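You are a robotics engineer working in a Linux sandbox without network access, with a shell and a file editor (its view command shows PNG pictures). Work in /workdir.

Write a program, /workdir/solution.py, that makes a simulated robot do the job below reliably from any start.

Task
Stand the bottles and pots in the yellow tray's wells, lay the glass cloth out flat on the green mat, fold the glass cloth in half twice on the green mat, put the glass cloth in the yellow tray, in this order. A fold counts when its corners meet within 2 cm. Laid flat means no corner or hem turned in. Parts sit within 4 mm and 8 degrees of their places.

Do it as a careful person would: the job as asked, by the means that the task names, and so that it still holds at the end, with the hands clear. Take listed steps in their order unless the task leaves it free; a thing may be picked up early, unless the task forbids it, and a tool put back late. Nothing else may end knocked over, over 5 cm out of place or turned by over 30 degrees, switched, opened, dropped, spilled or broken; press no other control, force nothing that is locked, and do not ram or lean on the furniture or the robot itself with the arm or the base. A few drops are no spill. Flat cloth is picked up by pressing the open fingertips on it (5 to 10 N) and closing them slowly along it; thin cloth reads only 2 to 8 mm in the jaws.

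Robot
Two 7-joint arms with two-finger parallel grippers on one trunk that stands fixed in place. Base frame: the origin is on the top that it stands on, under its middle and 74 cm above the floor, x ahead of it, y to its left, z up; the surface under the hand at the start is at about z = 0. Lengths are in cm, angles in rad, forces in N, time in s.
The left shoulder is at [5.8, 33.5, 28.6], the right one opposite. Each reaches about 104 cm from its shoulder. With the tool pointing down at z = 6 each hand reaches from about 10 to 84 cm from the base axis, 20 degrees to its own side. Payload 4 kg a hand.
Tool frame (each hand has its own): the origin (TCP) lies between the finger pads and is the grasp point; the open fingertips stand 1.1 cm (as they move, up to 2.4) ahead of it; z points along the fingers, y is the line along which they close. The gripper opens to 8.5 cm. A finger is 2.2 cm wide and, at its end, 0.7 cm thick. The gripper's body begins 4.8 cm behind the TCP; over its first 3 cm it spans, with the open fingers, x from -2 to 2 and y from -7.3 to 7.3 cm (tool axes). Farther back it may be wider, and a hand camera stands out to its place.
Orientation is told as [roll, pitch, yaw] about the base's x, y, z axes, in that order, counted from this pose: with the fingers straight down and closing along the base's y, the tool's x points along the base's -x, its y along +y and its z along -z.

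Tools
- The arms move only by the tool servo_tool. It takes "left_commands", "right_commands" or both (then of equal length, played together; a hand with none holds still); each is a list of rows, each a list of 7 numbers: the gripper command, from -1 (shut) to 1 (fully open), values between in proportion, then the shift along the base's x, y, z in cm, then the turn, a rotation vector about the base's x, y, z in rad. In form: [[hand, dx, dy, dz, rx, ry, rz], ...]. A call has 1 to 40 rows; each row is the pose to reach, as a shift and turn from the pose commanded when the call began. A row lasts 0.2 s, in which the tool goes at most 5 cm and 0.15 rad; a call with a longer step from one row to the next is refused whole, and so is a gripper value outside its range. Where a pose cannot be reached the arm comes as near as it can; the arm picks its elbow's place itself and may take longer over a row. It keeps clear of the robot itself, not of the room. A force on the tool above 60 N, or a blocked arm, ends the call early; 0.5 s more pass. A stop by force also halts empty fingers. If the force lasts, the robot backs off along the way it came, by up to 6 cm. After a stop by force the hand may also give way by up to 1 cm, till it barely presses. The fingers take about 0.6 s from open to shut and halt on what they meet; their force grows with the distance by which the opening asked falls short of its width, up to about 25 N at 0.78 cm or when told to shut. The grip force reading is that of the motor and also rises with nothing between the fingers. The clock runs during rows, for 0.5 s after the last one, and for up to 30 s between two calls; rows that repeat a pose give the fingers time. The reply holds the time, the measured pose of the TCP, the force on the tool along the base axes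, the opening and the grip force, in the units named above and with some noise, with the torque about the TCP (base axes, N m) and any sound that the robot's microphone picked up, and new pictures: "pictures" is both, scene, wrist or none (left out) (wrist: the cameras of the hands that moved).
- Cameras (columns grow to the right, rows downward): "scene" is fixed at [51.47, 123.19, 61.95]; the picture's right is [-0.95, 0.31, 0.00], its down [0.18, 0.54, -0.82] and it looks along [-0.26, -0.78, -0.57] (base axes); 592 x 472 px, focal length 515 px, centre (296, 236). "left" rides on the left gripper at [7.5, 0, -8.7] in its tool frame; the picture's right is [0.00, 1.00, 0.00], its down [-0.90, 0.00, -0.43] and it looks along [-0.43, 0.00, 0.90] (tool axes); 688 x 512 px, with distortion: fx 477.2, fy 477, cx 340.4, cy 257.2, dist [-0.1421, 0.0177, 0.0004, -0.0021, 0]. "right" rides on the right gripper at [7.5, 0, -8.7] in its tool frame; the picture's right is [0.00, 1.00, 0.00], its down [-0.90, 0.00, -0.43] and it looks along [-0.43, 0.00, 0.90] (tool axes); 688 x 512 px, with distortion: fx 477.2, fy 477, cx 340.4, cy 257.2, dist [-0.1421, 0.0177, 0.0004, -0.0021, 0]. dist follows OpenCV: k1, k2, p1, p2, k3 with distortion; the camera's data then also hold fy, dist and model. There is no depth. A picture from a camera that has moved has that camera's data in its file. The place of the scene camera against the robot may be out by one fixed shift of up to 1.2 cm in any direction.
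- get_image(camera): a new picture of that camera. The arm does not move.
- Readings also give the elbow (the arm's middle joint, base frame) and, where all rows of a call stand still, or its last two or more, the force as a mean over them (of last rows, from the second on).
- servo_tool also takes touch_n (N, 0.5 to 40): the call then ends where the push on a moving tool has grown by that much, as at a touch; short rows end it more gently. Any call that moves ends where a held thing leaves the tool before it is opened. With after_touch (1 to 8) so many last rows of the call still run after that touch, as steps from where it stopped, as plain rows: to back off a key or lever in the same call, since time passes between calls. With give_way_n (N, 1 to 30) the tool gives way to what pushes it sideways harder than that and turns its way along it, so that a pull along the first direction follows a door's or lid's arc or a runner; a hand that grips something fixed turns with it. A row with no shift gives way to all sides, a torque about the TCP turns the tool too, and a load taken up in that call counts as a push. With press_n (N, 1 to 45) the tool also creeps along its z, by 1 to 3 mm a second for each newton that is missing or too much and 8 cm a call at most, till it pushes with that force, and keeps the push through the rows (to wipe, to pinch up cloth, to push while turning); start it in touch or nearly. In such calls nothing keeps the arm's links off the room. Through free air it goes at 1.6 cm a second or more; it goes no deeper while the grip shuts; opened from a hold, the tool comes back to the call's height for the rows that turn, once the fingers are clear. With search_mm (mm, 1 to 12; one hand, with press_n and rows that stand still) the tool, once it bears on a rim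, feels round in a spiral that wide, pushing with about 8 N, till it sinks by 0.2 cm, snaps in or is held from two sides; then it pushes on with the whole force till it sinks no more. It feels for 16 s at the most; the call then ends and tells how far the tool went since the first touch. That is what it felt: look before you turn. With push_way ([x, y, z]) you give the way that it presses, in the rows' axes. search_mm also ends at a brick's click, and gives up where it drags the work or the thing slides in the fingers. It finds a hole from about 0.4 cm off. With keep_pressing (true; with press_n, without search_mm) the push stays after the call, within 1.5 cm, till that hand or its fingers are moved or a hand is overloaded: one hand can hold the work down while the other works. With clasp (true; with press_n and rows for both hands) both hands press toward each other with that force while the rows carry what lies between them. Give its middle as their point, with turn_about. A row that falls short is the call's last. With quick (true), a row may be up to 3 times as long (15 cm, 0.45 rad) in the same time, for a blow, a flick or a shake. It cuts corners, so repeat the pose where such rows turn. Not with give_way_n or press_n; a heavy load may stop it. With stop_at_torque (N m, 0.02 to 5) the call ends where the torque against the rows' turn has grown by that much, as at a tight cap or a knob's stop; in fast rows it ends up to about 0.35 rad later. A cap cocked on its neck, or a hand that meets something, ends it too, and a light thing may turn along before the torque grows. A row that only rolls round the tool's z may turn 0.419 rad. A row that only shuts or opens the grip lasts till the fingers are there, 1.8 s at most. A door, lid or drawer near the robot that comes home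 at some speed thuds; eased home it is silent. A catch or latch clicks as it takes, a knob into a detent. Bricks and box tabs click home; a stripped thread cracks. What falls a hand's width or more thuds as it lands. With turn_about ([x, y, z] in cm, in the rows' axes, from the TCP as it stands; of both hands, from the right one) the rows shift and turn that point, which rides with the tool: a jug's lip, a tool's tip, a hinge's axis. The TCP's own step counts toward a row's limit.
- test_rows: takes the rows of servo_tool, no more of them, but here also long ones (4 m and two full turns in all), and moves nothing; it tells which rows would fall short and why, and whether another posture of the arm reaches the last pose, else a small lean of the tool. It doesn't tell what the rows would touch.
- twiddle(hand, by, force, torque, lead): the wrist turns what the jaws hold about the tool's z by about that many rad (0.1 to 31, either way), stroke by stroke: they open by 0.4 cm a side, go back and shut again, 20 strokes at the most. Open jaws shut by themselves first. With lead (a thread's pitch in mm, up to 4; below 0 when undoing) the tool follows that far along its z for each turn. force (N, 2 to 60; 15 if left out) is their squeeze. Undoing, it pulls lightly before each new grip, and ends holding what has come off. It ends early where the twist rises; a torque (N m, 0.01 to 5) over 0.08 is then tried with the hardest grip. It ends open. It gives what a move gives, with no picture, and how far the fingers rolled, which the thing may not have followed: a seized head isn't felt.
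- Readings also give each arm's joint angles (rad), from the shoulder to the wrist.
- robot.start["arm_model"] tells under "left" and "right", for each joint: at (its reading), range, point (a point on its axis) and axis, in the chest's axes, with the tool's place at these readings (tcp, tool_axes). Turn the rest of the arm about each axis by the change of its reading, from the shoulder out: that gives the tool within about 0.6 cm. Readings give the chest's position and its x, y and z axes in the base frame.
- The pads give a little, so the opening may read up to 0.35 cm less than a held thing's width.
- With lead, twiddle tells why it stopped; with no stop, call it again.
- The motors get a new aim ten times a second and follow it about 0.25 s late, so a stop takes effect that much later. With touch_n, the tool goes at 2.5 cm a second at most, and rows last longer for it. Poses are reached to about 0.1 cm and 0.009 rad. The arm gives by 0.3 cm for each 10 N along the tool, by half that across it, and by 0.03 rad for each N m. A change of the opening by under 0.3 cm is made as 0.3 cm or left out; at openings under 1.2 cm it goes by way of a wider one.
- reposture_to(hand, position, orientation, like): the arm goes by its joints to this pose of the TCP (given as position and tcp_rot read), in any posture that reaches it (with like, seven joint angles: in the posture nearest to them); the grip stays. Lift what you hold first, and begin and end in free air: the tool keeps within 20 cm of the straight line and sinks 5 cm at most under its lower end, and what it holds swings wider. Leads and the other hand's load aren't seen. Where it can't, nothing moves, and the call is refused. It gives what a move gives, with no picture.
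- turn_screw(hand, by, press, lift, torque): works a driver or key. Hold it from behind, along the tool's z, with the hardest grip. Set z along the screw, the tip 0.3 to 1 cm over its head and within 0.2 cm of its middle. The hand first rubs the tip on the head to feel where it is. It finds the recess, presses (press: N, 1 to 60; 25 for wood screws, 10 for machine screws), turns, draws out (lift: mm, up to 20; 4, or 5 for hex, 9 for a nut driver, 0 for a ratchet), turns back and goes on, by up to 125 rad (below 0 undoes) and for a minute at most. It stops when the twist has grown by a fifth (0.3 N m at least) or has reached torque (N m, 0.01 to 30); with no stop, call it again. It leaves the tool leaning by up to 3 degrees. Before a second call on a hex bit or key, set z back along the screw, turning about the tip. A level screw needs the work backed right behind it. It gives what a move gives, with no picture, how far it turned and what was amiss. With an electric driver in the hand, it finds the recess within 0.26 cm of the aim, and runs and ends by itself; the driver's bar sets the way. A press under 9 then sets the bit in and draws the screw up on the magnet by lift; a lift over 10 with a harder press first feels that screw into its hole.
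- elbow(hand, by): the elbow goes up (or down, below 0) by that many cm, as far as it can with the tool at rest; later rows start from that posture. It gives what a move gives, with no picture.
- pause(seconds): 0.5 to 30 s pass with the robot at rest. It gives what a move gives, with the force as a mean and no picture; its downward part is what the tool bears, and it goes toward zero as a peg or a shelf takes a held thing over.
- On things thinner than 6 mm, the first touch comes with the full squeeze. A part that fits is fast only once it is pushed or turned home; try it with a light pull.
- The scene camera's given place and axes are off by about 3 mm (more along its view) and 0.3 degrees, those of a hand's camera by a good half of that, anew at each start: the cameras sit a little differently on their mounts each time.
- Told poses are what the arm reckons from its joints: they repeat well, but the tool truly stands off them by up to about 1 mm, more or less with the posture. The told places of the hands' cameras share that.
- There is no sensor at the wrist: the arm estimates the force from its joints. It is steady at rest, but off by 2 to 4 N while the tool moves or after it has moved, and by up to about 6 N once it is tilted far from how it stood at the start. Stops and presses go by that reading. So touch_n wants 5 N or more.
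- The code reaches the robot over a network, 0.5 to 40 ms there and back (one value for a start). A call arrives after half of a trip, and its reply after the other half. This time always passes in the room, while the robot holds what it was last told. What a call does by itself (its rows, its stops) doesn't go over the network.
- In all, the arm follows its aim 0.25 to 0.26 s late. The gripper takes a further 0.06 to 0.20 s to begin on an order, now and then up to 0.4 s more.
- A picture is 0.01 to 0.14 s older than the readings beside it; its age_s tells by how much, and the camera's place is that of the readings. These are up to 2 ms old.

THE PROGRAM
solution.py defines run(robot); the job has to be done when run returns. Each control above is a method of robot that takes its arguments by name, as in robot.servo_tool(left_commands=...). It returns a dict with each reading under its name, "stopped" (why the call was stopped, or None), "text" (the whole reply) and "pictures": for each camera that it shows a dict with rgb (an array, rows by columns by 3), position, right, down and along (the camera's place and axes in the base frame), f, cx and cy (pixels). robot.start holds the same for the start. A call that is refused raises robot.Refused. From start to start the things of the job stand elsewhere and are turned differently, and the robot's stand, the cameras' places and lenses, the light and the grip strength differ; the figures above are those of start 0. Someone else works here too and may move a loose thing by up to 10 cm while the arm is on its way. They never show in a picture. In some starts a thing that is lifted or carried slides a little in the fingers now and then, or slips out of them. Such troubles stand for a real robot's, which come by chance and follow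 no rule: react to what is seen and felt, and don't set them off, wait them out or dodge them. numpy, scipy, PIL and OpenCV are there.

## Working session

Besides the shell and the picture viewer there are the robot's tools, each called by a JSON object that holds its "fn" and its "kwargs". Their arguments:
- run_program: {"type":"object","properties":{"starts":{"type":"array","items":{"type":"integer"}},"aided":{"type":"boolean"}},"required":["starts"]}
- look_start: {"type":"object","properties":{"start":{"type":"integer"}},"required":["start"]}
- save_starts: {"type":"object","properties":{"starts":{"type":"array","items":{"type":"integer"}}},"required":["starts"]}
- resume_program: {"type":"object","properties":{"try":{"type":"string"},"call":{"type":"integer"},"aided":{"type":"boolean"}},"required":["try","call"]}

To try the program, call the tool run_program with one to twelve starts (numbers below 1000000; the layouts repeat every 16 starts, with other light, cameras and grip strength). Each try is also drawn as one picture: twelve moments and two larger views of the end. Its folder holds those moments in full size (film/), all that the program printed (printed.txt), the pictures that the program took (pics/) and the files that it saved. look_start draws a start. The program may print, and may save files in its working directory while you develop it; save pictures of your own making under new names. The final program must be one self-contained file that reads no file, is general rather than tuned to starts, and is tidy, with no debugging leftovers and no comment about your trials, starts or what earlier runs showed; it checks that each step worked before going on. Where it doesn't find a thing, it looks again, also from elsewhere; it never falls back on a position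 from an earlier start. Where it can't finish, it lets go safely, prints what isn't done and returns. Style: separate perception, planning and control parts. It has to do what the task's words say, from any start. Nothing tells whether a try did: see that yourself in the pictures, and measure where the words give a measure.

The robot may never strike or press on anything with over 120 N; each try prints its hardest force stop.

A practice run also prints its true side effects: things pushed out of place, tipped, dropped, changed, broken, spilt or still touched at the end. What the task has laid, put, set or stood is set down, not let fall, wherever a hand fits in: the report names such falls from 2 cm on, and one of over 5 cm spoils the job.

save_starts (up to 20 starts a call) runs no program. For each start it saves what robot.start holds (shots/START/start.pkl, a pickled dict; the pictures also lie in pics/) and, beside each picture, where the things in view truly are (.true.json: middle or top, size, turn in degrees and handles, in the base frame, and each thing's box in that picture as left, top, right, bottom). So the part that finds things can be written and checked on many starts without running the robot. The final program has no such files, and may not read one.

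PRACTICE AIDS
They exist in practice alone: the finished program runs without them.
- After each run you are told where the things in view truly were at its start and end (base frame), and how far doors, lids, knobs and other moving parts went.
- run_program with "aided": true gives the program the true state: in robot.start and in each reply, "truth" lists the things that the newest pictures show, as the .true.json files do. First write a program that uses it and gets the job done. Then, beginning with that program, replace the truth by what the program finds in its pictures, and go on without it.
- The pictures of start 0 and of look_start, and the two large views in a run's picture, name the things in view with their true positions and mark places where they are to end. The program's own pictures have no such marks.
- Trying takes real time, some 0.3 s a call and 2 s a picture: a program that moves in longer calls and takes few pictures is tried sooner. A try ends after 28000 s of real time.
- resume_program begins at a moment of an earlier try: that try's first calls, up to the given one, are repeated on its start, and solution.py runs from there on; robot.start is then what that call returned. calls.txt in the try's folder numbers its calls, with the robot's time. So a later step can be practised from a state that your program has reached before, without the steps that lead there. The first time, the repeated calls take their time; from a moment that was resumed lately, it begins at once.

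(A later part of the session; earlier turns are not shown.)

```bash
cd /workdir; cat dev/harness.py dev/xlib.py dev/t_full.py dev/x27.py dev/x16.py; cat dev/lg2.py
```

```text
# ---------------------------------------------------------------- development harness
import builtins as _bi, time as _time, traceback as _tb, pickle as _pk
np.set_printoptions(precision=2, suppress=True, linewidth=200)
_LOG = open('log.txt', 'a'); _T0 = _time.time(); _S = {'t': 0, 'n': 0, 'truth': {}, 'k': 0}
def log(*a):
    _bi.print('[%3d %.0f/%.0f]' % (_S['n'], _S['t'], _time.time() - _T0), *a, file=_LOG, flush=True)
_ARM = {'left': {'at': [-0.42132, 0.4482, 0.39008, 1.32279, -0.16773, 1.40237, -2.33717], 'range': [[-3.05433, 3.05433], [-2.19911, 2.19911], [-3.05433, 3.05433], [0.03491, 2.53073], [-3.05433, 3.05433], [-2.04204, 2.04204], [-3.05433, 3.05433]], 'point': [[6.0, 33.0, -12.83], [5.78, 33.49, 0.0], [13.84, 37.8, 18.96], [22.6, 41.08, 37.82], [37.29, 55.44, 34.23], [44.55, 62.95, 32.46], [44.56, 62.94, 15.71]], 'axis': [[0.0, 0.0, -1.0], [-0.409, 0.9125, 0.0], [0.3954, 0.1772, 0.9012], [-0.6909, 0.7039, 0.1648], [0.6837, 0.7103, -0.1672], [-0.7204, 0.6935, 0.0002], [0.0001, 0.0004, -1.0]], 'slides': [False, False, False, False, False, False, False], 'tcp': [44.56, 62.95, 1.51], 'tool_axes': [[-1.0, 0.0001, -0.0001], [0.0001, 1.0, 0.0004], [0.0001, 0.0004, -1.0]]}, 'right': {'at': [0.8861, 0.40108, 0.05637, 1.23325, -0.02129, 1.50639, 2.30872], 'range': [[-3.05433, 3.05433], [-2.19911, 2.19911], [-3.05433, 3.05433], [0.03491, 2.53073], [-3.05433, 3.05433], [-2.04204, 2.04204], [-3.05433, 3.05433]], 'point': [[6.0, -33.0, -12.83], [6.42, -33.34, 0.0], [12.11, -27.38, 19.37], [16.83, -20.59, 38.73], [30.35, -4.77, 37.4], [37.45, 3.06, 36.73], [37.47, 3.08, 19.99]], 'axis': [[0.0, 0.0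, 1.0], [-0.7746, 0.6325, 0.0], [-0.2469, -0.3024, -0.9206], [-0.7405, 0.6717, -0.022], [-0.6715, -0.7383, 0.063], [-0.7398, 0.6728, -0.0008], [-0.0016, -0.0005, 1.0]], 'slides': [False, False, False, False, False, False, False], 'tcp': [37.49, 3.09, 5.78], 'tool_axes': [[-1.0, 0.0002, -0.0016], [0.0002, 1.0, 0.0005], [0.0016, 0.0005, -1.0]]}}
class Spy:
    def __init__(self, robot):
        self.r = robot; self.start = robot.start; self.Refused = robot.Refused
        self.note(robot.start)
        _S['key'] = round(truth('hardener bottle').get('centre', [0, 0])[1] * 10)
        self.resumed = robot.start.get('time', 0) > 1
        if 'arm_model' not in self.start: self.start = dict(self.start, arm_model=_ARM)
    def note(self, r):
        _S['t'] = r.get('time', _S['t'])
        if 'left_joint angles' in r: _S['joints'] = r['left_joint angles'], r['right_joint angles']
        if isinstance(r.get('truth'), list):
            for t in r['truth']:
                _S['truth'][t['name'] + ('_top' if 'top' in t else '')] = t
    def __getattr__(self, name):
        def call(**kw):
            try:
                r = getattr(self.r, name)(**kw)
            except self.r.Refused as e:
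                log('REFUSED', name, e, kw if name != 'servo_tool' else '', _S.get('joints')); raise
            if name != 'test_rows': _S['n'] += 1
            self.note(r)
            extra = [l for l in r['text'].split('\n') if any(w in l for w in ('reach', 'sound', 'heard', 'left the', 'search', 'felt', 'slid', 'slip'))]
            if r.get('stopped') or extra:
                log('  .', name, str(r.get('stopped'))[:95], ' | '.join(extra)[:200], r.get('left_position'), r.get('right_position'))
            return r
        return call
def truth(name):
    return _S['truth'].get(name, {})
def _short(v):
    if isinstance(v, Container): return v.name
    if isinstance(v, Frame): return 'F(%s %.3f)' % (v.origin, v.yaw)
    if isinstance(v, View): return 'view'
    if callable(v): return 'f'
    if isinstance(v, Cloth): return 'cloth'
    if isinstance(v, np.ndarray): return str(v) if v.size < 9 else 'arr'
    if isinstance(v, (float, np.floating)): return '%.2f' % v
    if isinstance(v, (tuple, list, set)): return '(' + ', '.join(_short(x) for x in list(v)[:6]) + ')'
    if isinstance(v, dict): return '{' + ', '.join('%s: %s' % (_short(k), _short(x)) for k, x in v.items()) + '}'
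    return str(v)[:100]
def trace(owner, name, skip=0, after=None):
    f = owner[name] if isinstance(owner, dict) else getattr(owner, name)
    def g(*a, **k):
        try:
            r = f(*a, **k)
        except Trouble as e:
            log(name, 'TROUBLE', e); raise
        log(name, _short(a[skip:]), '->', _short(r), after(a, r) if after else '')
        return r
    if isinstance(owner, dict): owner[name] = g
    else: setattr(owner, name, g)
_look = Rig.look
def _spy_look(self, hand, target=None):
    v = _look(self, hand, target)
    _S['k'] += 1; v.k = _S['k']
    ok, clear = cv2.imencode('.png', v.clear)
    ok, rgb = cv2.imencode('.png', v.rgb)
    _pk.dump(dict(rgb=rgb, clear=clear, axes=v.axes, eye=v.eye, focal=v.focal, centre=v.centre, dist=v.dist, mat_colour=self.mat_colour[hand], n=_S['n'], hand=hand,
                  truth=dict(_S['truth']), poses={h: self.pose(h) for h in HANDS}, openings={h: self.opening(h) for h in HANDS}, mat=self.room.mat and (self.room.mat.origin, self.room.mat.yaw), edge=self.room.bench_edge), open('v%03d.pkl' % v.k, 'wb'))
    return v
Rig.look = _spy_look
G = globals()
for n in ('find_mat', 'find_tray', 'mount_error_from'): trace(G, n, 1)
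trace(G, 'plan_holds', 1)
for n in ('take', 'insert', 'put_aside', 'bring_out'):
    trace(Packer, n, 1, lambda a, r: (a[0].rig.opening('left'), a[0].rig.pose('left')[0], [(truth(k.name).get('centre'), truth(k.name).get('tilt')) for k in a if isinstance(k, Container)]))
def cloth_truth():
    t = truth('glass cloth'); return (t.get('lies_open'), t.get('own_corners'))
trace(Folder, 'look_at_cloth', 1, lambda a, r: ('v%d' % _S['k'], int(r.area), int(sum(t.square for t in r.tips)), _short(tuple(r.as_rectangle(a[0].room.bench_edge))[:2] + tuple(r.as_rectangle(a[0].room.bench_edge))[3:]), cloth_truth()))
trace(Folder, 'look_closely', 3, lambda a, r: 'v%d' % _S['k'])
_plan_lay = plan_lay
def plan_lay(room, pickup, goals):
    t = _time.time(); r = _plan_lay(room, pickup, goals)
    log('PICKUP', pickup.name.replace(' ', '_'), bool(r), [g[0].xy for g in pickup.grips], r and _short(r[1]), 'r%.1f %.1fs' % (pickup.rating, _time.time() - t))
    return r
def snap(rig, hand, tag):
    rig.look(hand)
    log('SNAP', 'v%d' % _S['k'], tag, rig.opening(hand), rig.pose(hand)[0], cloth_truth())
_perform = Folder.perform
def _spy_perform(self, plan, *a, **k):
    if plan: log('PERFORM', {h: (_short(p.grip.xy), _short(p.hold), _short(p.poses[-1][0]), _short(p.poses[-1][1][:2, 2])) for h, p in plan[0].items()})
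    return _perform(self, plan, *a, **k)
Folder.perform = _spy_perform
_pinch = Folder.pinch
def _spy_pinch(self, parts):
    try: return _pinch(self, parts)
    finally:
        log('PINCH', [self.rig.opening(h) for h in parts])
        if SNAPS:
            for h in parts: snap(self.rig, h, 'pinched-' + h[0])
Folder.pinch = _spy_pinch
_unpinch = Folder.unpinch
def _spy_unpinch(self, parts):
    log('LANDED', [self.rig.opening(h) for h in parts])
    if SNAPS:
        for h in parts: snap(self.rig, h, 'landed-' + h[0])
    _unpinch(self, parts)
Folder.unpinch = _spy_unpinch
_persist = persist
def print(*a): log('TROUBLE' if 'done' not in str(a[0]) else 'NOTE', *a)
def persist(step, recover, tries):
    if step.__qualname__.startswith('Folder'): log('BEGUN'); tries = CLOTH_TRIES
    return _persist(step, recover, tries)
CLOTH_TRIES = 40
_run = run
def run(robot):
    try: _run(Spy(robot))
    except Exception: log(_tb.format_exc())
trace(Scout, 'check_wells', 1, lambda a, r: (len(a[0].packed), [(truth(k.name).get('centre'), truth(k.name).get('tilt')) for k in CONTAINERS]))
def resumed(robot, mat, mount=(0, 0, 0)):
    spy = Spy(robot); scout = Scout(Rig(spy)); room = scout.room
    room.mat = Frame(np.array(mat, float), 0); room.bench_edge = mat[0] + 24; room.tray = Frame(np.array(mat) + [5, 34.5], 0)
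    room.board_votes[[i for i, p in enumerate(BOARD_PLACES) if abs(p.origin[0] + 26.1) < .3 and p.origin[1] == 2 and p.yaw == 0][0]] = 1
    scout.packed = set(CONTAINERS)
    for k in CONTAINERS: room.standing[k] = room.well_foot(k)
    scout.rig.mount_error['left'] = np.r_[mount, 0, 0, 0][:6]
    log('BEGUN')
    return scout

def gaps():
    c = np.array(truth('glass cloth').get('own_corners', np.zeros((4, 3))))
    return np.sort(cdist(c, c)[np.triu_indices(4, 1)]), c[:, 2]
_let_go = Folder.let_go
def _spy_let_go(self, hands):
    _let_go(self, hands)
    if SNAPS:
        for h in hands: snap(self.rig, h, 'risen-' + h[0])
Folder.let_go = _spy_let_go
SNAPS = False
trace(Folder, 'folds_seen', 9, lambda a, r: 'gaps %s z %s' % gaps())

_iron = Folder.iron
def _spy_iron(self, parts, stroke):
    log('IRON', {h: (_short(p.grip.xy), _short(p.hold)) for h, p in parts.items()}, 'crimp' if stroke is CRIMPING else 'iron'); _iron(self, parts, stroke)
trace(Folder, 'corner_heights', 9, lambda a, r: 'v%d' % _S['k'])
Folder.iron = _spy_iron
import os as _os, re as _re
_m = _re.search(r'start(\d+)', _os.getcwd()); START = int(_m.group(1)) if _m else -1

_slide = Folder.slide
def _spy_slide(self, parts):
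    if parts: log('SLIDE', {h: (_short(p.grip.xy), _short(p.hold), _short(p.poses[-1][0])) for h, p in parts.items()})
    _slide(self, parts)
Folder.slide = _spy_slide
_ease = Rig.ease
def _spy_ease(self, goals, opening):
    def pics(tag):
        for h in goals: state(self, tag + '-' + h[0], h)
    if SNAPS: pics('before%.0f' % opening)
    r = _ease(self, goals, opening); log('EASE', opening, [self.opening(h) for h in goals])
    if SNAPS: pics('after%.0f' % opening)
    return r
Rig.ease = _spy_ease
def corners(rig, tag='', hand='left'):
    rig.look(hand)
    c = np.array(truth('glass cloth')['own_corners'])
    log('SNAP', 'v%d' % _S['k'], tag or '-', rig.opening(hand), ' '.join('(%.1f,%.1f,%.1f)' % tuple(p) for p in c))
    return c
def scene(rig, tag):
    cv2.imwrite('scene_%s.png' % tag, rig.robot.get_image(camera='scene')['pictures']['scene']['rgb'][..., ::-1])
def do_cloth(folder, n, strict=False):
    if strict: folder.spread = lambda cloth: 1 / 0
    for k in range(n):
        try:
            if folder.advance(): log('DONE'); return
        except Trouble as e:
            log('TROUBLE', e)
    folder.look_at_cloth()
def variant(n, name='q'):
    import random
    try:
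        p = '/workdir/dev/queue_' + name
        k = len(open(p).read()); open(p, 'a').write('x'); log('NOTE queue', k)
    except Exception as e:
        k = random.SystemRandom().randrange(n); log('NOTE random', k, e)
    return k % n
def side_camera(rig, xy=(36, 5), yaw=np.pi / 2, z=12):
    axes = np.column_stack([UP, np.cross(at(direction(yaw)), UP), at(direction(yaw))])
    rig.travel('right', (at(xy, z), axes))
def state(rig, tag, hand='right'):
    rig.look(hand); c = np.array(truth('glass cloth')['own_corners'])
    log('SNAP', 'v%d' % _S['k'], tag, '%.2f' % rig.opening('left'), 'gap %.1f' % gaps()[0][-1], ' '.join('(%.1f,%.1f,%.1f)' % tuple(p) for p in c))
def filmed(f, every):
    follow = f.follow
    def g(paths, speed):
        n = len(next(iter(paths.values())))
        marks = sorted(set([int(round(s * n)) for s in every] + [0, n]))
        for a, b in zip(marks, marks[1:]):
            follow({h: p[a:b] for h, p in paths.items()}, speed); state(f.rig, 'way%d' % b)
    f.follow = g
def tb(rig, tag, T, hand='right'):
    rig.look(hand); c = np.array(truth('glass cloth')['own_corners']); B = [i for i in range(4) if i not in T]
    log('SNAP', 'v%d' % _S['k'], tag, 'gap %.1f' % gaps()[0][-1], 'T-B', c[T].mean(0) - c[B].mean(0), 'pairs %.1f %.1f' % (norm(c[T[0]] - c[T[1]]), norm(c[B[0]] - c[B[1]])), ' '.join('(%.1f,%.1f,%.1f)' % tuple(p) for p in c))
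MATS = {0: (23.5, 43), 1: (23.5, 38), 5: (23.5, 38), 8: (23.5, 33), 10: (18.5, 38)}
def begin(robot):
    scout = resumed(robot, MATS.get(START % 16, (23.5, 43)), (0, 0.1, -0.1)); f = Folder(scout)
    return f, f.rig, f.room
def cs(): return np.array(truth('glass cloth')['own_corners'])
def both(rig, tag): state(rig, tag, 'left'); state(rig, tag, 'right')
def watcher(rig, xy=(52, 13), a=2.05, z=6):
    rig.travel('right', (at(xy, z), np.column_stack([UP, np.cross(at(direction(a)), UP), at(direction(a))])))
def aimed(u, elevation, side=1):
    """fingers along heading u and down by elevation; camera to the left (side 1) or right of u"""
    z = at(direction(u) * np.cos(elevation), -np.sin(elevation)); x = side * at(left_of(direction(u)))
    return np.column_stack([x, np.cross(z, x), z])
def tips_at(spot, axes, opening=0.0): return np.asarray(spot, float) - fingertip_reach(opening) * axes[:, 2], axes
def slerp(a, b, s): return Rotation.from_rotvec(s * turn_between(a, b)).as_matrix() @ a
def swivel(f, pivot, press_at, closing, angle, opening=6.0, force=4):
    rig, room = f.rig, f.room
    _, grip, hold = min(pinch_holds(room, 'left', [Grip(press_at, closing, opening, 0.0, None)]), key=lambda o: o[0] + abs(wrist_twist(room.arms['left'], press_at, o[2].yaw + angle / 2)) * 0.1)
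    down = pinching_pose(room, grip, hold)
    rig.travel('left', raised(down, 4), opening); rig.try_move({'left': [raised(down, 0.6)]}, speed=5, touch_n=8)
    p, a = rig.aim['left']; c = at(pivot, p[2])
    rig.send({'left': [((c + turn(UP, s * angle) @ (p - c), turn(UP, s * angle) @ a), opening) for s in np.r_[0, 0, 0, np.linspace(0, 1, 14), 1]]}, press_n=force, push_way=[0, 0, -1])
    rig.move({'left': [raised(rig.aim['left'], 5)]}, speed=8)
def drag(f, press_at, closing, legs, opening=7.0, force=8):
    """legs: [(xy, angle)] of the press point"""
    rig, room = f.rig, f.room
    _, grip, hold = min(pinch_holds(room, 'left', [Grip(press_at, closing, opening, 0.0, None)]), key=lambda o: o[0] + abs(wrist_twist(room.arms['left'], press_at, o[2].yaw + legs[-1][1] / 2)) * 0.3)
    down = pinching_pose(room, grip, hold)
    rig.travel('left', raised(down, 4), opening); rig.try_move({'left': [raised(down, 0.6)]}, speed=5, touch_n=8)
    keys = np.array([[*press_at, 0]] + [[*xy, a] for xy, a in legs])
    steps = np.vstack([keys[:1]] * 3 + [np.linspace(a, b, 2 + int(max(norm(b[:2] - a[:2]) / 1.0, abs(b[2] - a[2]) / 0.08)))[1:] for a, b in zip(keys, keys[1:])] + [keys[-1:]])
    p, a = rig.aim['left']; pass
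    rig.send({'left': [((at(s[:2], p[2]) + turn(UP, s[2]) @ at(p[:2] - press_at), turn(UP, s[2]) @ a), opening) for s in steps]}, press_n=force, push_way=[0, 0, -1])
    rig.move({'left': [raised(rig.aim['left'], 5)]}, speed=8)
def level_axes(way, slope=0.0):
    z = at(np.cos(slope) * direction(way), -np.sin(slope)); y = -at(left_of(direction(way)))
    return np.column_stack([np.cross(y, z), y, z])
def rel(rig, tag, holder):
    viewer = HANDS[holder == 'left']; rig.look(viewer); c = cs() - rig.pose(holder)[0]
    log('SNAP', 'v%d' % _S['k'], tag, '%.2f' % rig.opening(holder), ' '.join('(%.1f,%.1f,%.1f)' % tuple(p) for p in c))
def shake(rig, hand, axis, amp, n=3):
    p, a = rig.aim[hand]
    rig.send({hand: [((p + s * amp * axis, a), rig.asked[hand]) for s in [1, 1, -1, -1] * n + [0, 0, 0, 0, 0]]}, quick=True)
    rig.aim[hand] = p, a
def tip_state(f, tag, i, hand='left'):
    f.rig.look(hand); t = truth('glass cloth'); c = cs(); m = c[(i + 2) % 4]
    a, b = c[(i + 1) % 4], c[(i - 1) % 4]
    log('SNAP', 'v%d' % _S['k'], tag, 'op %.2f' % f.rig.opening(hand), 'corner', c[i], 'sides %.1f %.1f diag %.1f' % tuple(norm(c[i, :2] - q[:2]) for q in (a, b, m)), 'top', t['top_z'])
def corner_part(f, i, inside, opening, slide, hand='left', slew=0.0):
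    c = cs(); inward = unit(c[(i + 2) % 4, :2] - c[i, :2]); closing = direction(heading(inward) + slew)
    grip = Grip(c[i, :2] + inside * inward, closing, opening, slide, Edge(c[i, :2], inward, True))
    _, grip, hold = min(pinch_holds(f.room, hand, [grip]), key=lambda o: o[0]); part = Part(grip, hold, [])
    f.rig.travel(hand, hovering_pose(f.room, part), opening)
    f.touch_down({hand: pinching_pose(f.room, grip, hold)})
    return {hand: part}
def lift_look(f, tag, i, hand='left'):
    f.rig.try_move({hand: [backed(f.rig.aim[hand], 7)]}, speed=8); tip_state(f, tag, i, hand)
def press_corner(f, i, inside, force, seconds):
    corner_part(f, i, inside, 0.0, 0.0)
    for _ in range(max(1, round(seconds / 5))): f.rig.fingers(['left'], [0.0] * int(5 * min(5, seconds)), press_n=force, push_way=[0, 0, -1])
    lift_look(f, 'press%d-%ds' % (force, seconds), i)
def pinch_corner(f, i, margin, opening, seconds, lift=0):
    parts = corner_part(f, i, margin + opening / 2, opening, opening / 2); f.pinch(parts); tip_state(f, 'pinched', i)
    down = f.rig.aim['left']
    if lift: f.rig.try_move({'left': [raised(down, lift)]}, speed=8)
    if seconds: f.rig.state = f.rig.robot.pause(seconds=seconds)
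    if lift: f.rig.try_move({'left': [raised(down, 0.4)]}, speed=8)
    f.unpinch(parts); lift_look(f, 'pinch m%.1f o%.1f %ds' % (margin, opening, seconds), i)
def fold2_watch(f):
    """logs top-minus-bottom at each stage of the second fold"""
    rig = f.rig; P = cs(); T = list(np.argsort(P[:, 0])[2:])
    ease, try_move = rig.ease, rig.try_move; st = {'stage': 0}
    def note(tag):
        for h in HANDS: tb(rig, tag + '-' + h[0] + ' %.2f' % rig.opening(h), T, h)
    def e(goals, opening):
        if opening > 0: note('landed')
        r = ease(goals, opening); note('eased%.0f' % opening); st['stage'] = 2 if opening > 0 else 1
        return r
    def m(paths, *a, **k):
        if st['stage'] != 2: return try_move(paths, *a, **k)
        st['stage'] = 3
        for i in range(len(next(iter(paths.values())))):
            r = try_move({h: p[i:i + 1] for h, p in paths.items()}, *a, **k); note('back%d' % i)
        return r
    rig.ease, rig.try_move = e, m
def ideal(i):
    c = cs()[:, :2]; a, b, o = c[(i + 1) % 4], c[(i - 1) % 4], c[(i + 2) % 4]
    m = (a + b) / 2; n = left_of(unit(b - a)); n = n * np.sign(n @ (m - o))
    return m + 22.06 * n, -n
def inset(f, tag, i, hand='left'):
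    f.rig.look(hand); tip, inward = ideal(i); c = cs()[i]
    log('SNAP', 'v%d' % _S['k'], tag, 'op %.2f' % f.rig.opening(hand), 'inset %.2f aside %.2f z %.2f top %.2f' % ((c[:2] - tip) @ inward, (c[:2] - tip) @ left_of(inward), c[2], truth('glass cloth')['top_z']), tip)
def bend(f, i, outer, inner, travel, hand='left', first=0.3, force=6, beyond=0.0):
    """the inner finger stays at inner; the outer one goes from beside it out to outer, in by travel and out again"""
    rig = f.rig; tip, inward = ideal(i)
    grip = Grip(tip + (inner - first / 2) * inward, inward, first, 0.0, Edge(tip, inward, True))
    _, grip, hold = min(pinch_holds(f.room, hand, [grip]), key=lambda o: o[0]); part = Part(grip, hold, [])
    rig.travel(hand, hovering_pose(f.room, part), first); f.touch_down({hand: pinching_pose(f.room, grip, hold)})
    def leg(a, b, n0=0):
        o = np.r_[[a] * n0, np.linspace(a, b, 2 + int(abs(a - b) / 0.45)), b, b]
        f.stroke([(x, (a - x) / 2) for x in o], {hand: inward}, force)
    wide = inner - outer
    leg(first, wide, 2); inset(f, 'opened', i, hand)
    leg(wide, max(0.0, wide - travel)); inset(f, 'closed', i, hand)
    leg(max(0.0, wide - travel), wide + beyond)
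    rig.try_move({hand: [backed(rig.aim[hand], 7)]}, speed=8); inset(f, 'BEND o%.1f i%.1f t%.1f' % (outer, inner, travel), i, hand)
CLOTH_TRIES = 22
def run(robot):
    try:
        f, rig, room = begin(robot); f.expected = np.array([29., 36.])
        do_cloth(f, 10, False)
    except Exception: log(_tb.format_exc())
def run(robot):
    global SNAPS
    try:
        f, rig, room = begin(robot); f.folds = 1; f.expected = np.array([room.bench_edge - 12.5, 38.]); SNAPS = True
        do_cloth(f, 8, True)
    except ZeroDivisionError: log('TROUBLE would spread')
    except Exception: log(_tb.format_exc())
"""lg2.py pattern: compact story of the cloth stage"""
import sys,glob,re,ast,numpy as np
def nums(s): return [float(x) for x in re.findall(r'-?\d+\.?\d*(?:e-?\d+)?',s)]
for pat in sys.argv[1:]:
  for run in sorted(glob.glob('/workdir/runs/'+pat),key=lambda r:(r.split('_start')[0],int(r.split('start')[1]))):
    out=[]; begun=False; C=None; nx=0
    for l in open(run+'/log.txt'):
        b=l.split('] ',1)[-1].strip()
        if b.startswith('BEGUN'): begun=True; out.append('T'+l.split(']')[0].split()[-1].split('/')[0])
        if not begun:
            if b.startswith('TROUBLE') or 'REFUSED' in b: out.append('!'+b[8:50].split(';')[0])
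            continue
        if b.startswith('look_at_cloth') and '->' in b:
            m=re.search(r"'v(\d+)', (\d+), ",b); t=re.search(r"\((\d[\d.]*), (\[\[.*\]\])\)",b)
            C=np.array(ast.literal_eval(t.group(2))) if t else None
            sh=nums(b.split("'(F(")[1].split("'")[0]); out.append('\n  v%s A%s'%(m.group(1),m.group(2)))
            if sh[5]<2.6 and int(m.group(2))>880 or sh[5]<1.7: out.append('%.1fx%.1f m%.1f b%s'%(sh[3],sh[4],sh[5],'/'.join('%.0f'%(10*x) for x in sh[6:10])))
        elif b.startswith('folds_seen'):
            f=b.split('-> ')[1].split()[0]
            if f!='None':
                g=nums(b.split('gaps')[1].split('z')[0]); out.append('F'+f+('' if f=='0' else ' g%.1f'%(g[1] if f=='1' else g[5])))
        elif b.startswith('PICKUP'):
            if b.split()[2]!='True': nx+=1; continue
            xy=np.array([nums(x) for x in re.findall(r'array\(\[([^\]]*)\]',b)]); g=nums(b.split('F(')[1])
            s='x%d '%nx*(nx>0)+b.split()[1]; nx=0
            if C is not None and b.split()[1]!='crease':
                d=np.linalg.norm(xy[:,None]-C[None,:,:2],axis=-1); k=d.argmin(1)
                s+='(%s%s)'%('' if len(k)==1 else ['same ','','diag ',''][(k[0]-k[1])%4],'/'.join('%.0f'%x for x in d.min(1)))
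            out.append(s+' r%.1f>%s%.0f'%(g[3],'M' if g[1]>25 and abs(g[2])<.1 else 'h',g[2]/np.pi*2))
        elif b.startswith('PINCH'): out.append('p'+'/'.join('%.0f'%(100*x) for x in nums(b)))
        elif b.startswith('LANDED'):
            if min(nums(b))<0.1: out.append('LOST'+'/'.join('%.0f'%(100*x) for x in nums(b)))
        elif b.startswith('IRON'): out.append(b.split()[-1][:5]+'(%.0f,%.0f)'%tuple(nums(b.split('[')[1])[:2]))
        elif b.startswith('corner_heights') and '->' in b: out.append('h'+'/'.join('%.0f'%(10*x) for x in nums(b.split('->')[1])[:4]))
        elif b.startswith('SLIDE'): out.append('slide')
        elif b.startswith('EASE 0'): out.append('edge'+b[8:].replace(' ',''))
        elif b.startswith('TROUBLE'): out.append('!'+b[8:70].split(';')[0])
        elif b.startswith('REFUSED'): out.append('REF')
        elif b.startswith('NOTE'): out.append(b[5:14])
        elif b.startswith('. '): out.append('<'+('slip' if 'held thing' in b else b[13:60])+'>')
        elif 'Error' in l: out.append(l.strip())
    print(run.split('/')[-1],' '.join(out).replace(' \n  ',' | '))
```

```bash
cd /workdir/dev; python3 lg2.py '054*' | fold -w 4000
```

```text
054_start0 T226 | v25 A265 pair(2/3) r-0.9>h0 p80/56 | v28 A439 pair(3/2) r3.7>h-1 p17/59 | v31 A915 hem(3/3) r2.2>M0 p35/21 | v35 A928 x2 hem(3/3) r4.6>h2 p24/21 <stopped in row 2 (left hand): the arm was block> <stopped in row 2 (left hand): the arm was block> <stopped in row 2 (left hand): the arm was block> !the hands were held up with the cloth | v39 A334 x1 single(1) r-1.6>h-1 p24 | v41 A439 hem(5/5) r6.4>h2 p45/53 | v44 A563 pair(3/3) r3.3>h1 p28/49 | v47 A672 pair(2/7) r2.3>h2 p63/63 | v50 A650 pair(3/3) r3.5>h0 p77/21 | v53 A943 31.0x31.2 m2.4 b4/18/4/34 F0 x1 hem(3/3) r4.2>h2 p24/21 | v56 A966 hem(3/3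) r5.3>M0 p21/21 | v59 A957 31.0x31.3 m1.9 b21/10/3/27 F0 -0.25(17,28) | v61 A959 31.0x31.5 m2.2 b3/11/2/32 F0 0.00)(38,27) | v63 A980 31.3x31.4 m1.5 b2/6/3/21 F0 x1 hem(3/3) r6.9>h2 p21/21 <stopped in row 37 (left hand): the arm was bloc> <stopped in row 3 (left hand): the arm was block> <stopped in row 2 (left hand): the arm was block> !the hands were held up with the cloth | v67 A251 x1 pair(diag 4/2) r1.4>h2 p38/28 | v70 A416 pair(diag 3/3) r3.5>h0 p21/21 | v73 A392 pair(diag 3/4) r-0.7>h2 p17/73 | v76 A363 pair(diag 5/3) r2.3>h0 p45/21 | v79 A405 pair(1/2) r0.1>h2 p53/53 | v82 A356 pair(3/3) r3.6>h2 p53/24 | v85 A391 pair(diag 3/3) r2.3>h0 p45/38 | v88 A437 pair(2/4) r1.1>h2 p24/28 not done:
054_start1 !the resin bottle did not find its well !the pigment pot is no longer where it stoo T300 | v34 A249 pair(4/3) r1.3>h0 p20/23 | v37 A445 pair(3/3) r4.5>h1 p27/23 | v40 A708 pair(3/2) r-0.0>h0 p31/35 | v43 A571 pair(4/2) r4.0>h0 p62/23 | v46 A610 pair(2/2) r4.1>h1 p31/35 | v49 A632 pair(3/2) r1.3>h0 p105/27 | v52 A743 pair(3/4) r2.8>h1 p23/27 | v55 A794 pair(3/2) r3.0>h0 p16/20 | v58 A820 hem(3/2) r4.6>M0 p23/23 | v61 A822 x2 pair(3/4) r3.8>h2 p23/20 | v64 A846 hem(4/3) r5.2>M0 p20/20 | v67 A947 31.3x30.6 m1.5 b14/14/4/21 F0 0.00)(17,23) | v69 A961 31.4x31.1 m1.5 b-1/16/3/21 F0 0.00)(38,22) | v71 A907 31.7x31.3 m1.0 b-1/9/1/14 F0 hem(3/2) r4.6>M0 p20/20 | v74 A979 31.4x31.6 m1.3 b19/18/3/5 F0 0.00)(17,24) | v76 A988 31.5x31.6 m1.6 b-2/19/3/6 F0 0.00)(39,24) <slip> | v78 A980 31.4x31.4 m1.6 b-1/23/2/6 F0 hem(3/3) r6.8>M0 p20/20 | v81 A972 31.3x31.6 m2.3 b3/17/2/31 F0 0.00)(40,24) | v83 A919 31.7x31.5 m1.2 b0/11/0/16 F0 hem(3/3) r4.3>M0 p23/20 | v86 A991 31.5x31.7 m1.4 b-0/18/2/8 F0 0.00)(40,25) | v88 A1004 31.0x31.9 m1.3 b1/18/-1/8 F0 0.00)(43,21) | v90 A983 30.4x31.7 m1.1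 b-0/14/2/8 hem(3/3) r6.9>M0 p23/20 not done:
054_start2 T233 | v25 A325 pair(3/7) r0.4>h0 !the cloth is no longer where it lay | v27 A319 single(1) r-2.8>h-1 p65 | v29 A549 pair(2/3) r4.6>h2 p25/21 | v32 A780 hem(3/3) r6.1>M0 p21/15 | v36 A820 hem(3/2) r6.1>M0 p15/29 | v40 A886 31.2x28.7 m2.5 b4/28/8/1 x1 hem(3/3) r6.7>M0 p21/25 | v43 A990 31.4x31.6 m0.7 b9/0/6/5 F0 -0.25(16,27) | v45 A996 31.4x31.8 m0.7 b8/-0/6/5 F0 crease r0.0>M0 p21/21 | v48 A498 15.7x31.8 m0.4 b4/1/6/3 F1 g1.7 slide | v50 A451 31.7x15.7 m0.4 b2/1/1/6 F1 g1.7 edge[0.21,0.21] | v51 A251 15.8x16.0 m0.2 b2/2/1/4 F2 g1.6 slide | v54 A205 15.8x16.0 m0.3 b2/1/1/4 F2 g1.6 edge[0.8] | v56 A245 15.8x15.6 m0.2 b2/1/3/2 F2 g1.6 done
054_start3 T206 | v25 A290 pair(3/1) r0.8>h0 p33/18 | v28 A682 pair(4/3) r0.4>h-1 REF !the right arm found no way | v29 A644 pair(3/4) r4.6>h2 p11/22 p22 | v32 A969 pair(4/4) r3.2>h-1 p18/18 | v35 A943 31.1x30.5 m1.6 b23/0/14/1 F0 hem(3/2) r2.8>M0 p18/18 | v39 A964 31.2x31.4 m1.8 b25/2/9/13 F0 -0.45(15,28) | v41 A982 31.6x31.6 m0.9 b12/3/7/6 F0 -0.45(13,28) <stopped in row 13 (right hand): the force on th> <None right hand out of reach, approached as far> | v43 A968 31.6x31.4 m0.6 b8/3/9/6 F0 x2 hem(3/3) r6.8>h2 p0/18 p7 LOST7/18 !the cloth is not in the fingers | v46 A974 31.5x31.4 m0.7 b10/1/5/6 F0 x3 hem(3/2) r3.5>M0 p18/22 | v49 A981 31.5x31.5 m1.9 b12/2/4/24 F0 0.00)(17,26) | v51 A990 31.5x31.5 m0.8 b10/0/4/8 F0 -0.25(16,48) | v53 A997 31.6x31.6 m0.8 b10/-1/6/1 F0 crease r0.0>M0 p18/18 | v56 A509 16.0x31.9 m0.3 b5/0/3/4 F1 g1.2 slide | v58 A462 31.7x16.0 m0.2 b4/1/1/3 F1 g1.8 slide | v60 A459 31.7x15.9 m0.2 b4/2/1/3 F1 g2.0 edge[0.22,0.18] | v61 A261 15.9x16.4 m0.3 b4/3/4/5 F2 g4.2 slide | v64 A216 15.8x16.5 m0.4 b3/2/2/5 F2 g4.2 edge[0.85] <None left hand out of reach, approached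 as far > | v66 A245 16.0x15.4 m0.5 b2/2/2/7 F2 g4.1 !the hands find no way to slide the cloth | v68 A245 15.9x15.5 m0.6 b2/2/3/7 F2 g4.1 !the hands find no way to slide the cloth | v70 A244 15.9x15.4 m0.5 b3/1/2/6 F2 g4.1 !the hands find no way to slide the cloth | v72 A245 15.9x15.4 m0.5 b2/2/3/6 F2 g4.1 !the hands find no way to slide the cloth | v74 A244 15.9x15.4 m0.5 b2/1/2/7 F2 g4.1 !the hands find no way to slide the cloth not done:
054_start4 T239 | v25 A409 single(3) r-1.6>h-1 p24 | v27 A433 pair(5/1) r3.3>h2 p36/28 | v30 A656 pair(1/3) r2.8>h-1 p56/32 | v33 A711 23.7x30.1 m1.4 b4/15/7/17 pair(3/6) r4.9>h1 p44/28 | v36 A736 23.6x31.6 m1.4 b10/20/3/14 pair(5/6) r4.0>h2 p28/20 | v39 A716 23.1x31.5 m1.6 b6/21/9/17 pair(4/3) r2.6>h0 p24/16 | v42 A968 31.3x31.4 m2.5 b9/0/2/37 hem(3/3) r4.6>M0 p64/20 | v45 A990 31.6x31.8 m2.3 b33/4/12/1 F0 -0.25(18,29) | v48 A984 31.4x31.7 m2.1 b30/3/12/1 F0 x1 hem(3/3) r6.6>h2 p16/20 <stopped in row 37 (left hand): the arm was bloc> <stopped in row 2 (left hand): the arm was block> <stopped in row 2 (left hand): the arm was block> !the hands were held up with the cloth | v52 A328 x1 pair(diag 6/2) r3.4>h1 p0/56 p0 LOST0/56 !the cloth is not in the fingers | v55 A344 pair(diag 3/3) r1.2>h2 p20/0 p4 LOST20/4 !the cloth is not in the fingers | v58 A371 12.9x31.3 m1.2 b6/6/12/34 hem(3/3) r5.9>h2 p20/52 | v61 A533 pair(3/3) r2.9>h2 p20/64 | v64 A550 pair(diag 3/2) r1.7>h0 p80/28 | v67 A552 pair(diag 3/3) r3.4>h-1 p68/68 | v70 A557 pair(3/4) r2.6>h-1 p20/68 | v73 A606 pair(diag 11/5) r2.1>h0 p28/20 | v76 A583 pair(10/1) r3.7>h0 p76/20 | v79 A567 pair(diag 3/1) r3.7>h2 p20/20 | v82 A844 hem(2/2) r2.9>M0 p20/20 | v85 A861 27.4x31.5 m1.5 b16/2/17/-4 x1 hem(3/2) r3.8>h2 p16/20 <stopped in row 38 (left hand): the arm was bloc> <stopped in row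 2 (left hand): the arm was block> <stopped in row 2 (left hand): the arm was block> !the hands were held up with the cloth | v89 A350 x2 pair(3/4) r0.2>h2 p20/24 not done:
054_start5 T196 | v24 A279 pair(3/3) r1.6>h0 p70/38 <stopped in row 6 (left hand): the arm was block> | v27 A572 x1 hem(3/3) r6.3>h1 p19/16 | v30 A932 31.1x30.4 m1.7 b6/-6/9/2 hem(2/3) r6.8>M0 p19/19 | v33 A883 31.4x28.2 m2.4 b9/15/12/-0 x1 hem(3/3) r4.4>M0 p19/19 | v36 A967 31.1x31.4 m1.4 b17/3/8/-3 F0 0.00)(16,23) | v38 A980 31.4x31.5 m0.8 b3/4/10/-1 F0 0.00)(37,44) | v40 A984 31.5x31.5 m0.3 b4/3/2/-1 F0 crease r0.0>M0 p19/19 | v43 A507 15.9x31.9 m0.3 b4/4/2/2 F1 g1.4 slide | v45 A461 31.7x15.9 m0.3 b2/1/3/2 F1 g1.4 slide | v47 A457 31.7x15.9 m0.3 b2/1/3/2 F1 g1.4 edge[0.19,0.26] | v48 A258 15.8x16.3 m0.4 b3/4/6/3 F2 g2.1 slide !the cloth is no longer where it lay | v51 A258 15.8x16.4 m0.5 b2/3/7/3 F2 g2.1 slide !the cloth is no longer where it lay | v54 A258 15.8x16.4 m0.5 b2/3/7/4 F2 g2.1 slide !the cloth is no longer where it lay | v57 A258 15.8x16.4 m0.5 b2/3/7/3 F2 g2.1 slide !the cloth is no longer where it lay | v60 A258 15.8x16.4 m0.5 b2/3/7/3 F2 g2.1 slide !the cloth is no longer where it lay | v63 A258 15.8x16.4 m0.5 b2/3/7/3 F2 g2.1 slide !the cloth is no longer where it lay | v66 A257 15.8x16.4 m0.5 b2/3/7/4 F2 g2.1 slide !the cloth is no longer where it lay | v69 A258 15.8x16.4 m0.5 b2/3/7/3 F2 g2.1 slide !the cloth is no longer where it lay | v72 A257 15.8x16.4 m0.4 b2/3/7/3 F2 g2.1 slide !the cloth is no longer where it lay | v75 A258 15.8x16.4 m0.5 b2/3/7/3 F2 g2.1 slide !the cloth is no longer where it lay | v78 A258 15.8x16.4 m0.5 b2/3/7/3 F2 g2.1 slide !the cloth is no longer where it lay | v81 A257 15.8x16.4 m0.5 b2/3/7/3 F2 g2.1 slide !the cloth is no longer where it lay not done:
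054_start6 T200 | v24 A331 pair(3/9) r-1.3>h0 p0/24 p20 | v27 A557 pair(3/3) r5.3>h-1 p20/40 | v30 A716 pair(3/3) r3.9>h2 p20/20 | v33 A943 hem(3/3) r6.9>M0 p20/24 <slip> | v36 A979 31.2x31.6 m1.2 b15/0/10/-1 F0 -0.25(16,28) | v38 A988 31.4x31.6 m0.6 b5/1/8/-0 F0 0.00)(39,49) | v40 A993 31.4x31.6 m0.4 b5/0/2/-0 F0 crease r0.0>M0 p24/24 | v43 A503 15.9x31.8 m0.4 b6/2/2/4 F1 g0.7 slide | v45 A455 31.7x15.8 m0.4 b1/1/4/6 F1 g1.3 slide | v47 A454 31.7x15.8 m0.4 b1/1/3/6 F1 g1.3 edge[0.28,0.2] | v48 A254 15.7x16.2 m0.5 b2/2/3/7 F2 g0.7 slide | v51 A209 15.8x16.2 m0.5 b2/3/6/6 F2 g0.8 edge[0.6] | v53 A244 15.9x15.3 m0.3 b4/3/4/4 F2 g1.0 done
054_start7 T205 | v24 A261 pair(diag 2/2) r1.8>h2 p41/20 | v27 A608 pair(3/7) r3.0>h0 p32/52 | v30 A720 hem(3/3) r6.6>M0 p20/36 | v33 A983 31.1x31.6 m0.9 b11/2/7/0 F0 -0.25(16,27) | v36 A978 31.4x31.5 m0.6 b6/2/8/0 F0 x2 hem(3/3) r5.6>M0 p20/20 | v39 A986 31.2x31.6 m0.8 b3/2/6/12 F0 -0.25(16,49) | v41 A999 31.5x31.7 m0.4 b4/2/6/2 F0 crease r0.0>M0 p20/28 | v44 A506 15.9x31.8 m0.3 b4/3/4/1 F1 g0.5 slide | v46 A451 31.7x15.8 m0.3 b3/1/2/5 F1 g0.5 edge[0.2,0.24] | v47 A262 16.1x16.4 m0.4 b7/5/3/5 F2 g1.1 slide | v50 A216 15.8x16.4 m0.4 b6/4/2/3 F2 g1.3 edge[0.6] | v52 A248 16.0x15.6 m0.3 b4/4/4/4 F2 g1.0 done
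054_start8 !the gel coat pot is no longer where it sto T219 | v27 A254 pair(diag 3/2) r1.1>h2 p3/25 p15 | v30 A324 pair(7/3) r-0.8>h0 p25/31 | v33 A535 pair(9/2) r0.7>h1 p31/19 | v36 A739 pair(1/3) r4.9>h2 p19/25 | v39 A944 30.8x31.2 m2.0 b7/16/28/-1 F0 hem(3/3) r6.8>M0 p15/25 | v42 A987 31.4x31.6 m0.9 b11/8/13/2 F0 0.00)(17,22) | v44 A993 31.5x31.7 m0.9 b3/6/12/4 F0 0.00)(40,44) | v46 A996 31.6x31.5 m0.6 b4/9/4/4 F0 0.00)(40,22) | v48 A996 31.6x31.6 m0.4 b4/-1/6/4 F0 crease r0.0>M0 p19/19 | v51 A511 16.0x32.1 m0.9 b6/3/8/12 F1 g1.4 slide | v53 A459 31.7x15.9 m0.8 b11/2/2/9 F1 g1.4 slide | v55 A457 31.7x15.9 m0.8 b11/1/3/9 F1 g1.5 edge[0.19,0.19] | v56 A264 16.1x16.5 m0.7 b10/4/5/10 F2 g3.0 slide !the cloth is no longer where it lay | v59 A264 16.1x16.5 m0.7 b10/4/6/10 F2 g3.0 slide !the cloth is no longer where it lay | v62 A264 16.1x16.5 m0.7 b10/4/6/10 F2 g3.0 slide !the cloth is no longer where it lay | v65 A264 16.1x16.5 m0.7 b10/4/6/10 F2 g3.0 slide !the cloth is no longer where it lay | v68 A264 16.1x16.5 m0.7 b10/4/6/9 F2 g3.0 slide !the cloth is no longer where it lay | v71 A264 16.1x16.5 m0.8 b10/3/6/10 F2 g3.0 slide !the cloth is no longer where it lay | v74 A264 16.1x16.5 m0.7 b10/4/6/9 F2 g3.0 slide !the cloth is no longer where it lay | v77 A264 16.1x16.5 m0.8 b10/4/6/9 F2 g3.0 slide !the cloth is no longer where it lay | v80 A264 16.1x16.5 m0.7 b10/4/6/10 F2 g3.0 slide !the cloth is no longer where it lay | v83 A264 16.1x16.5 m0.7 b10/4/6/9 F2 g3.0 slide !the cloth is no longer where it lay not done:
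054_start9 !the gel coat pot is no longer where it sto T222 | v27 A222 pair(3/3) r-1.4>h0 p41/20 | v30 A383 pair(5/3) r0.8>h-1 p64/20 | v33 A742 hem(3/3) r6.8>M0 p20/20 | v36 A976 31.2x31.4 m1.8 b22/0/5/1 F0 -0.25(17,27) <slip> | v38 A982 31.3x31.4 m0.4 b2/2/4/3 F0 crease r0.0>M0 p20/20 | v41 A503 15.9x31.6 m0.3 b4/2/3/3 F1 g1.2 slide <slip> | v43 A452 31.7x15.8 m0.3 b2/1/1/4 F1 g1.3 edge[0.2,0.2] | v44 A256 16.0x16.1 m0.2 b2/3/3/4 F2 g0.9 slide | v47 A206 15.8x16.1 m0.2 b2/2/2/4 F2 g1.1 edge[0.99] | v49 A241 15.7x15.4 m0.3 b4/1/3/4 F2 g1.0 done
054_start10 T204 | v24 A235 pair(2/3) r2.4>h1 p83/26 | v27 A272 pair(3/3) r2.8>h2 p32/19 | v30 A580 hem(3/3) r6.0>M0 p19/19 | v34 A954 30.9x31.3 m1.9 b7/2/7/26 F0 -0.45(13,48) | v36 A980 31.4x31.6 m0.5 b7/4/5/0 F0 crease r0.0>M0 p19/26 | v39 A507 15.9x32.0 m0.3 b2/3/4/2 F1 g0.5 slide | v41 A458 31.7x15.8 m0.2 b2/4/0/4 F1 g0.5 slide | v43 A445 31.7x15.8 m0.2 b4/2/2/2 F1 g0.6 slide | v45 A450 31.7x15.8 m0.2 b3/1/3/3 F1 g0.7 edge[0.19,0.19] | v46 A255 15.9x16.1 m0.2 b3/4/2/2 F2 g1.0 slide !the cloth is no longer where it lay | v49 A255 15.9x16.1 m0.2 b3/3/2/2 F2 g1.0 slide !the cloth is no longer where it lay | v52 A255 15.9x16.1 m0.2 b3/3/2/2 F2 g1.0 slide !the cloth is no longer where it lay | v55 A255 15.9x16.1 m0.2 b3/3/2/2 F2 g1.0 slide !the cloth is no longer where it lay | v58 A255 15.9x16.1 m0.2 b3/3/2/2 F2 g1.0 slide !the cloth is no longer where it lay | v61 A255 15.9x16.1 m0.2 b3/3/2/2 F2 g1.0 slide !the cloth is no longer where it lay | v64 A255 15.9x16.1 m0.2 b3/3/2/2 F2 g1.0 slide !the cloth is no longer where it lay | v67 A255 15.9x16.1 m0.2 b3/3/2/2 F2 g1.0 slide !the cloth is no longer where it lay | v70 A255 15.9x16.1 m0.2 b3/3/2/2 F2 g1.0 slide !the cloth is no longer where it lay | v73 A255 15.9x16.1 m0.2 b3/3/2/2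 F2 g1.0 slide !the cloth is no longer where it lay | v76 A255 15.9x16.1 m0.2 b3/3/2/2 F2 g1.0 slide !the cloth is no longer where it lay | v79 A255 15.9x16.1 m0.2 b3/3/2/2 F2 g1.0 slide !the cloth is no longer where it lay | v82 A255 15.9x16.1 m0.2 b3/3/2/2 F2 g1.0 slide !the cloth is no longer where it lay not done:
054_start11 !the gel coat pot is no longer where it sto T248 | v30 A322 single(23) r-1.7>h-1 !the cloth is no longer where it lay | v32 A246 pair(3/2) r0.2>h2 <stopped in row 3 (left hand): the force on the > p21/47 | v35 A573 single(3) r-1.4>h1 p21 | v37 A407 pair(3/4) r3.4>h2 p21/31 | v40 A803 hem(3/3) r6.6>M0 p21/23 | v43 A983 31.2x31.7 m1.3 b15/0/9/-0 F0 -0.25(17,26) | v45 A987 31.2x31.7 m0.8 b10/0/7/-0 F0 crease r0.0>M0 p23/23 | v48 A504 15.8x31.8 m0.4 b6/2/2/1 F1 g1.2 slide | v50 A454 31.7x15.8 m0.3 b3/1/2/5 F1 g2.2 edge[0.21,0.21] | v51 A255 15.9x16.1 m0.4 b3/4/1/6 F2 g1.6 slide | v54 A209 15.8x16.1 m0.4 b3/3/2/5 F2 g1.6 edge[0.47] | v56 A250 15.9x15.8 m0.3 b5/4/4/3 F2 g1.3 done
```

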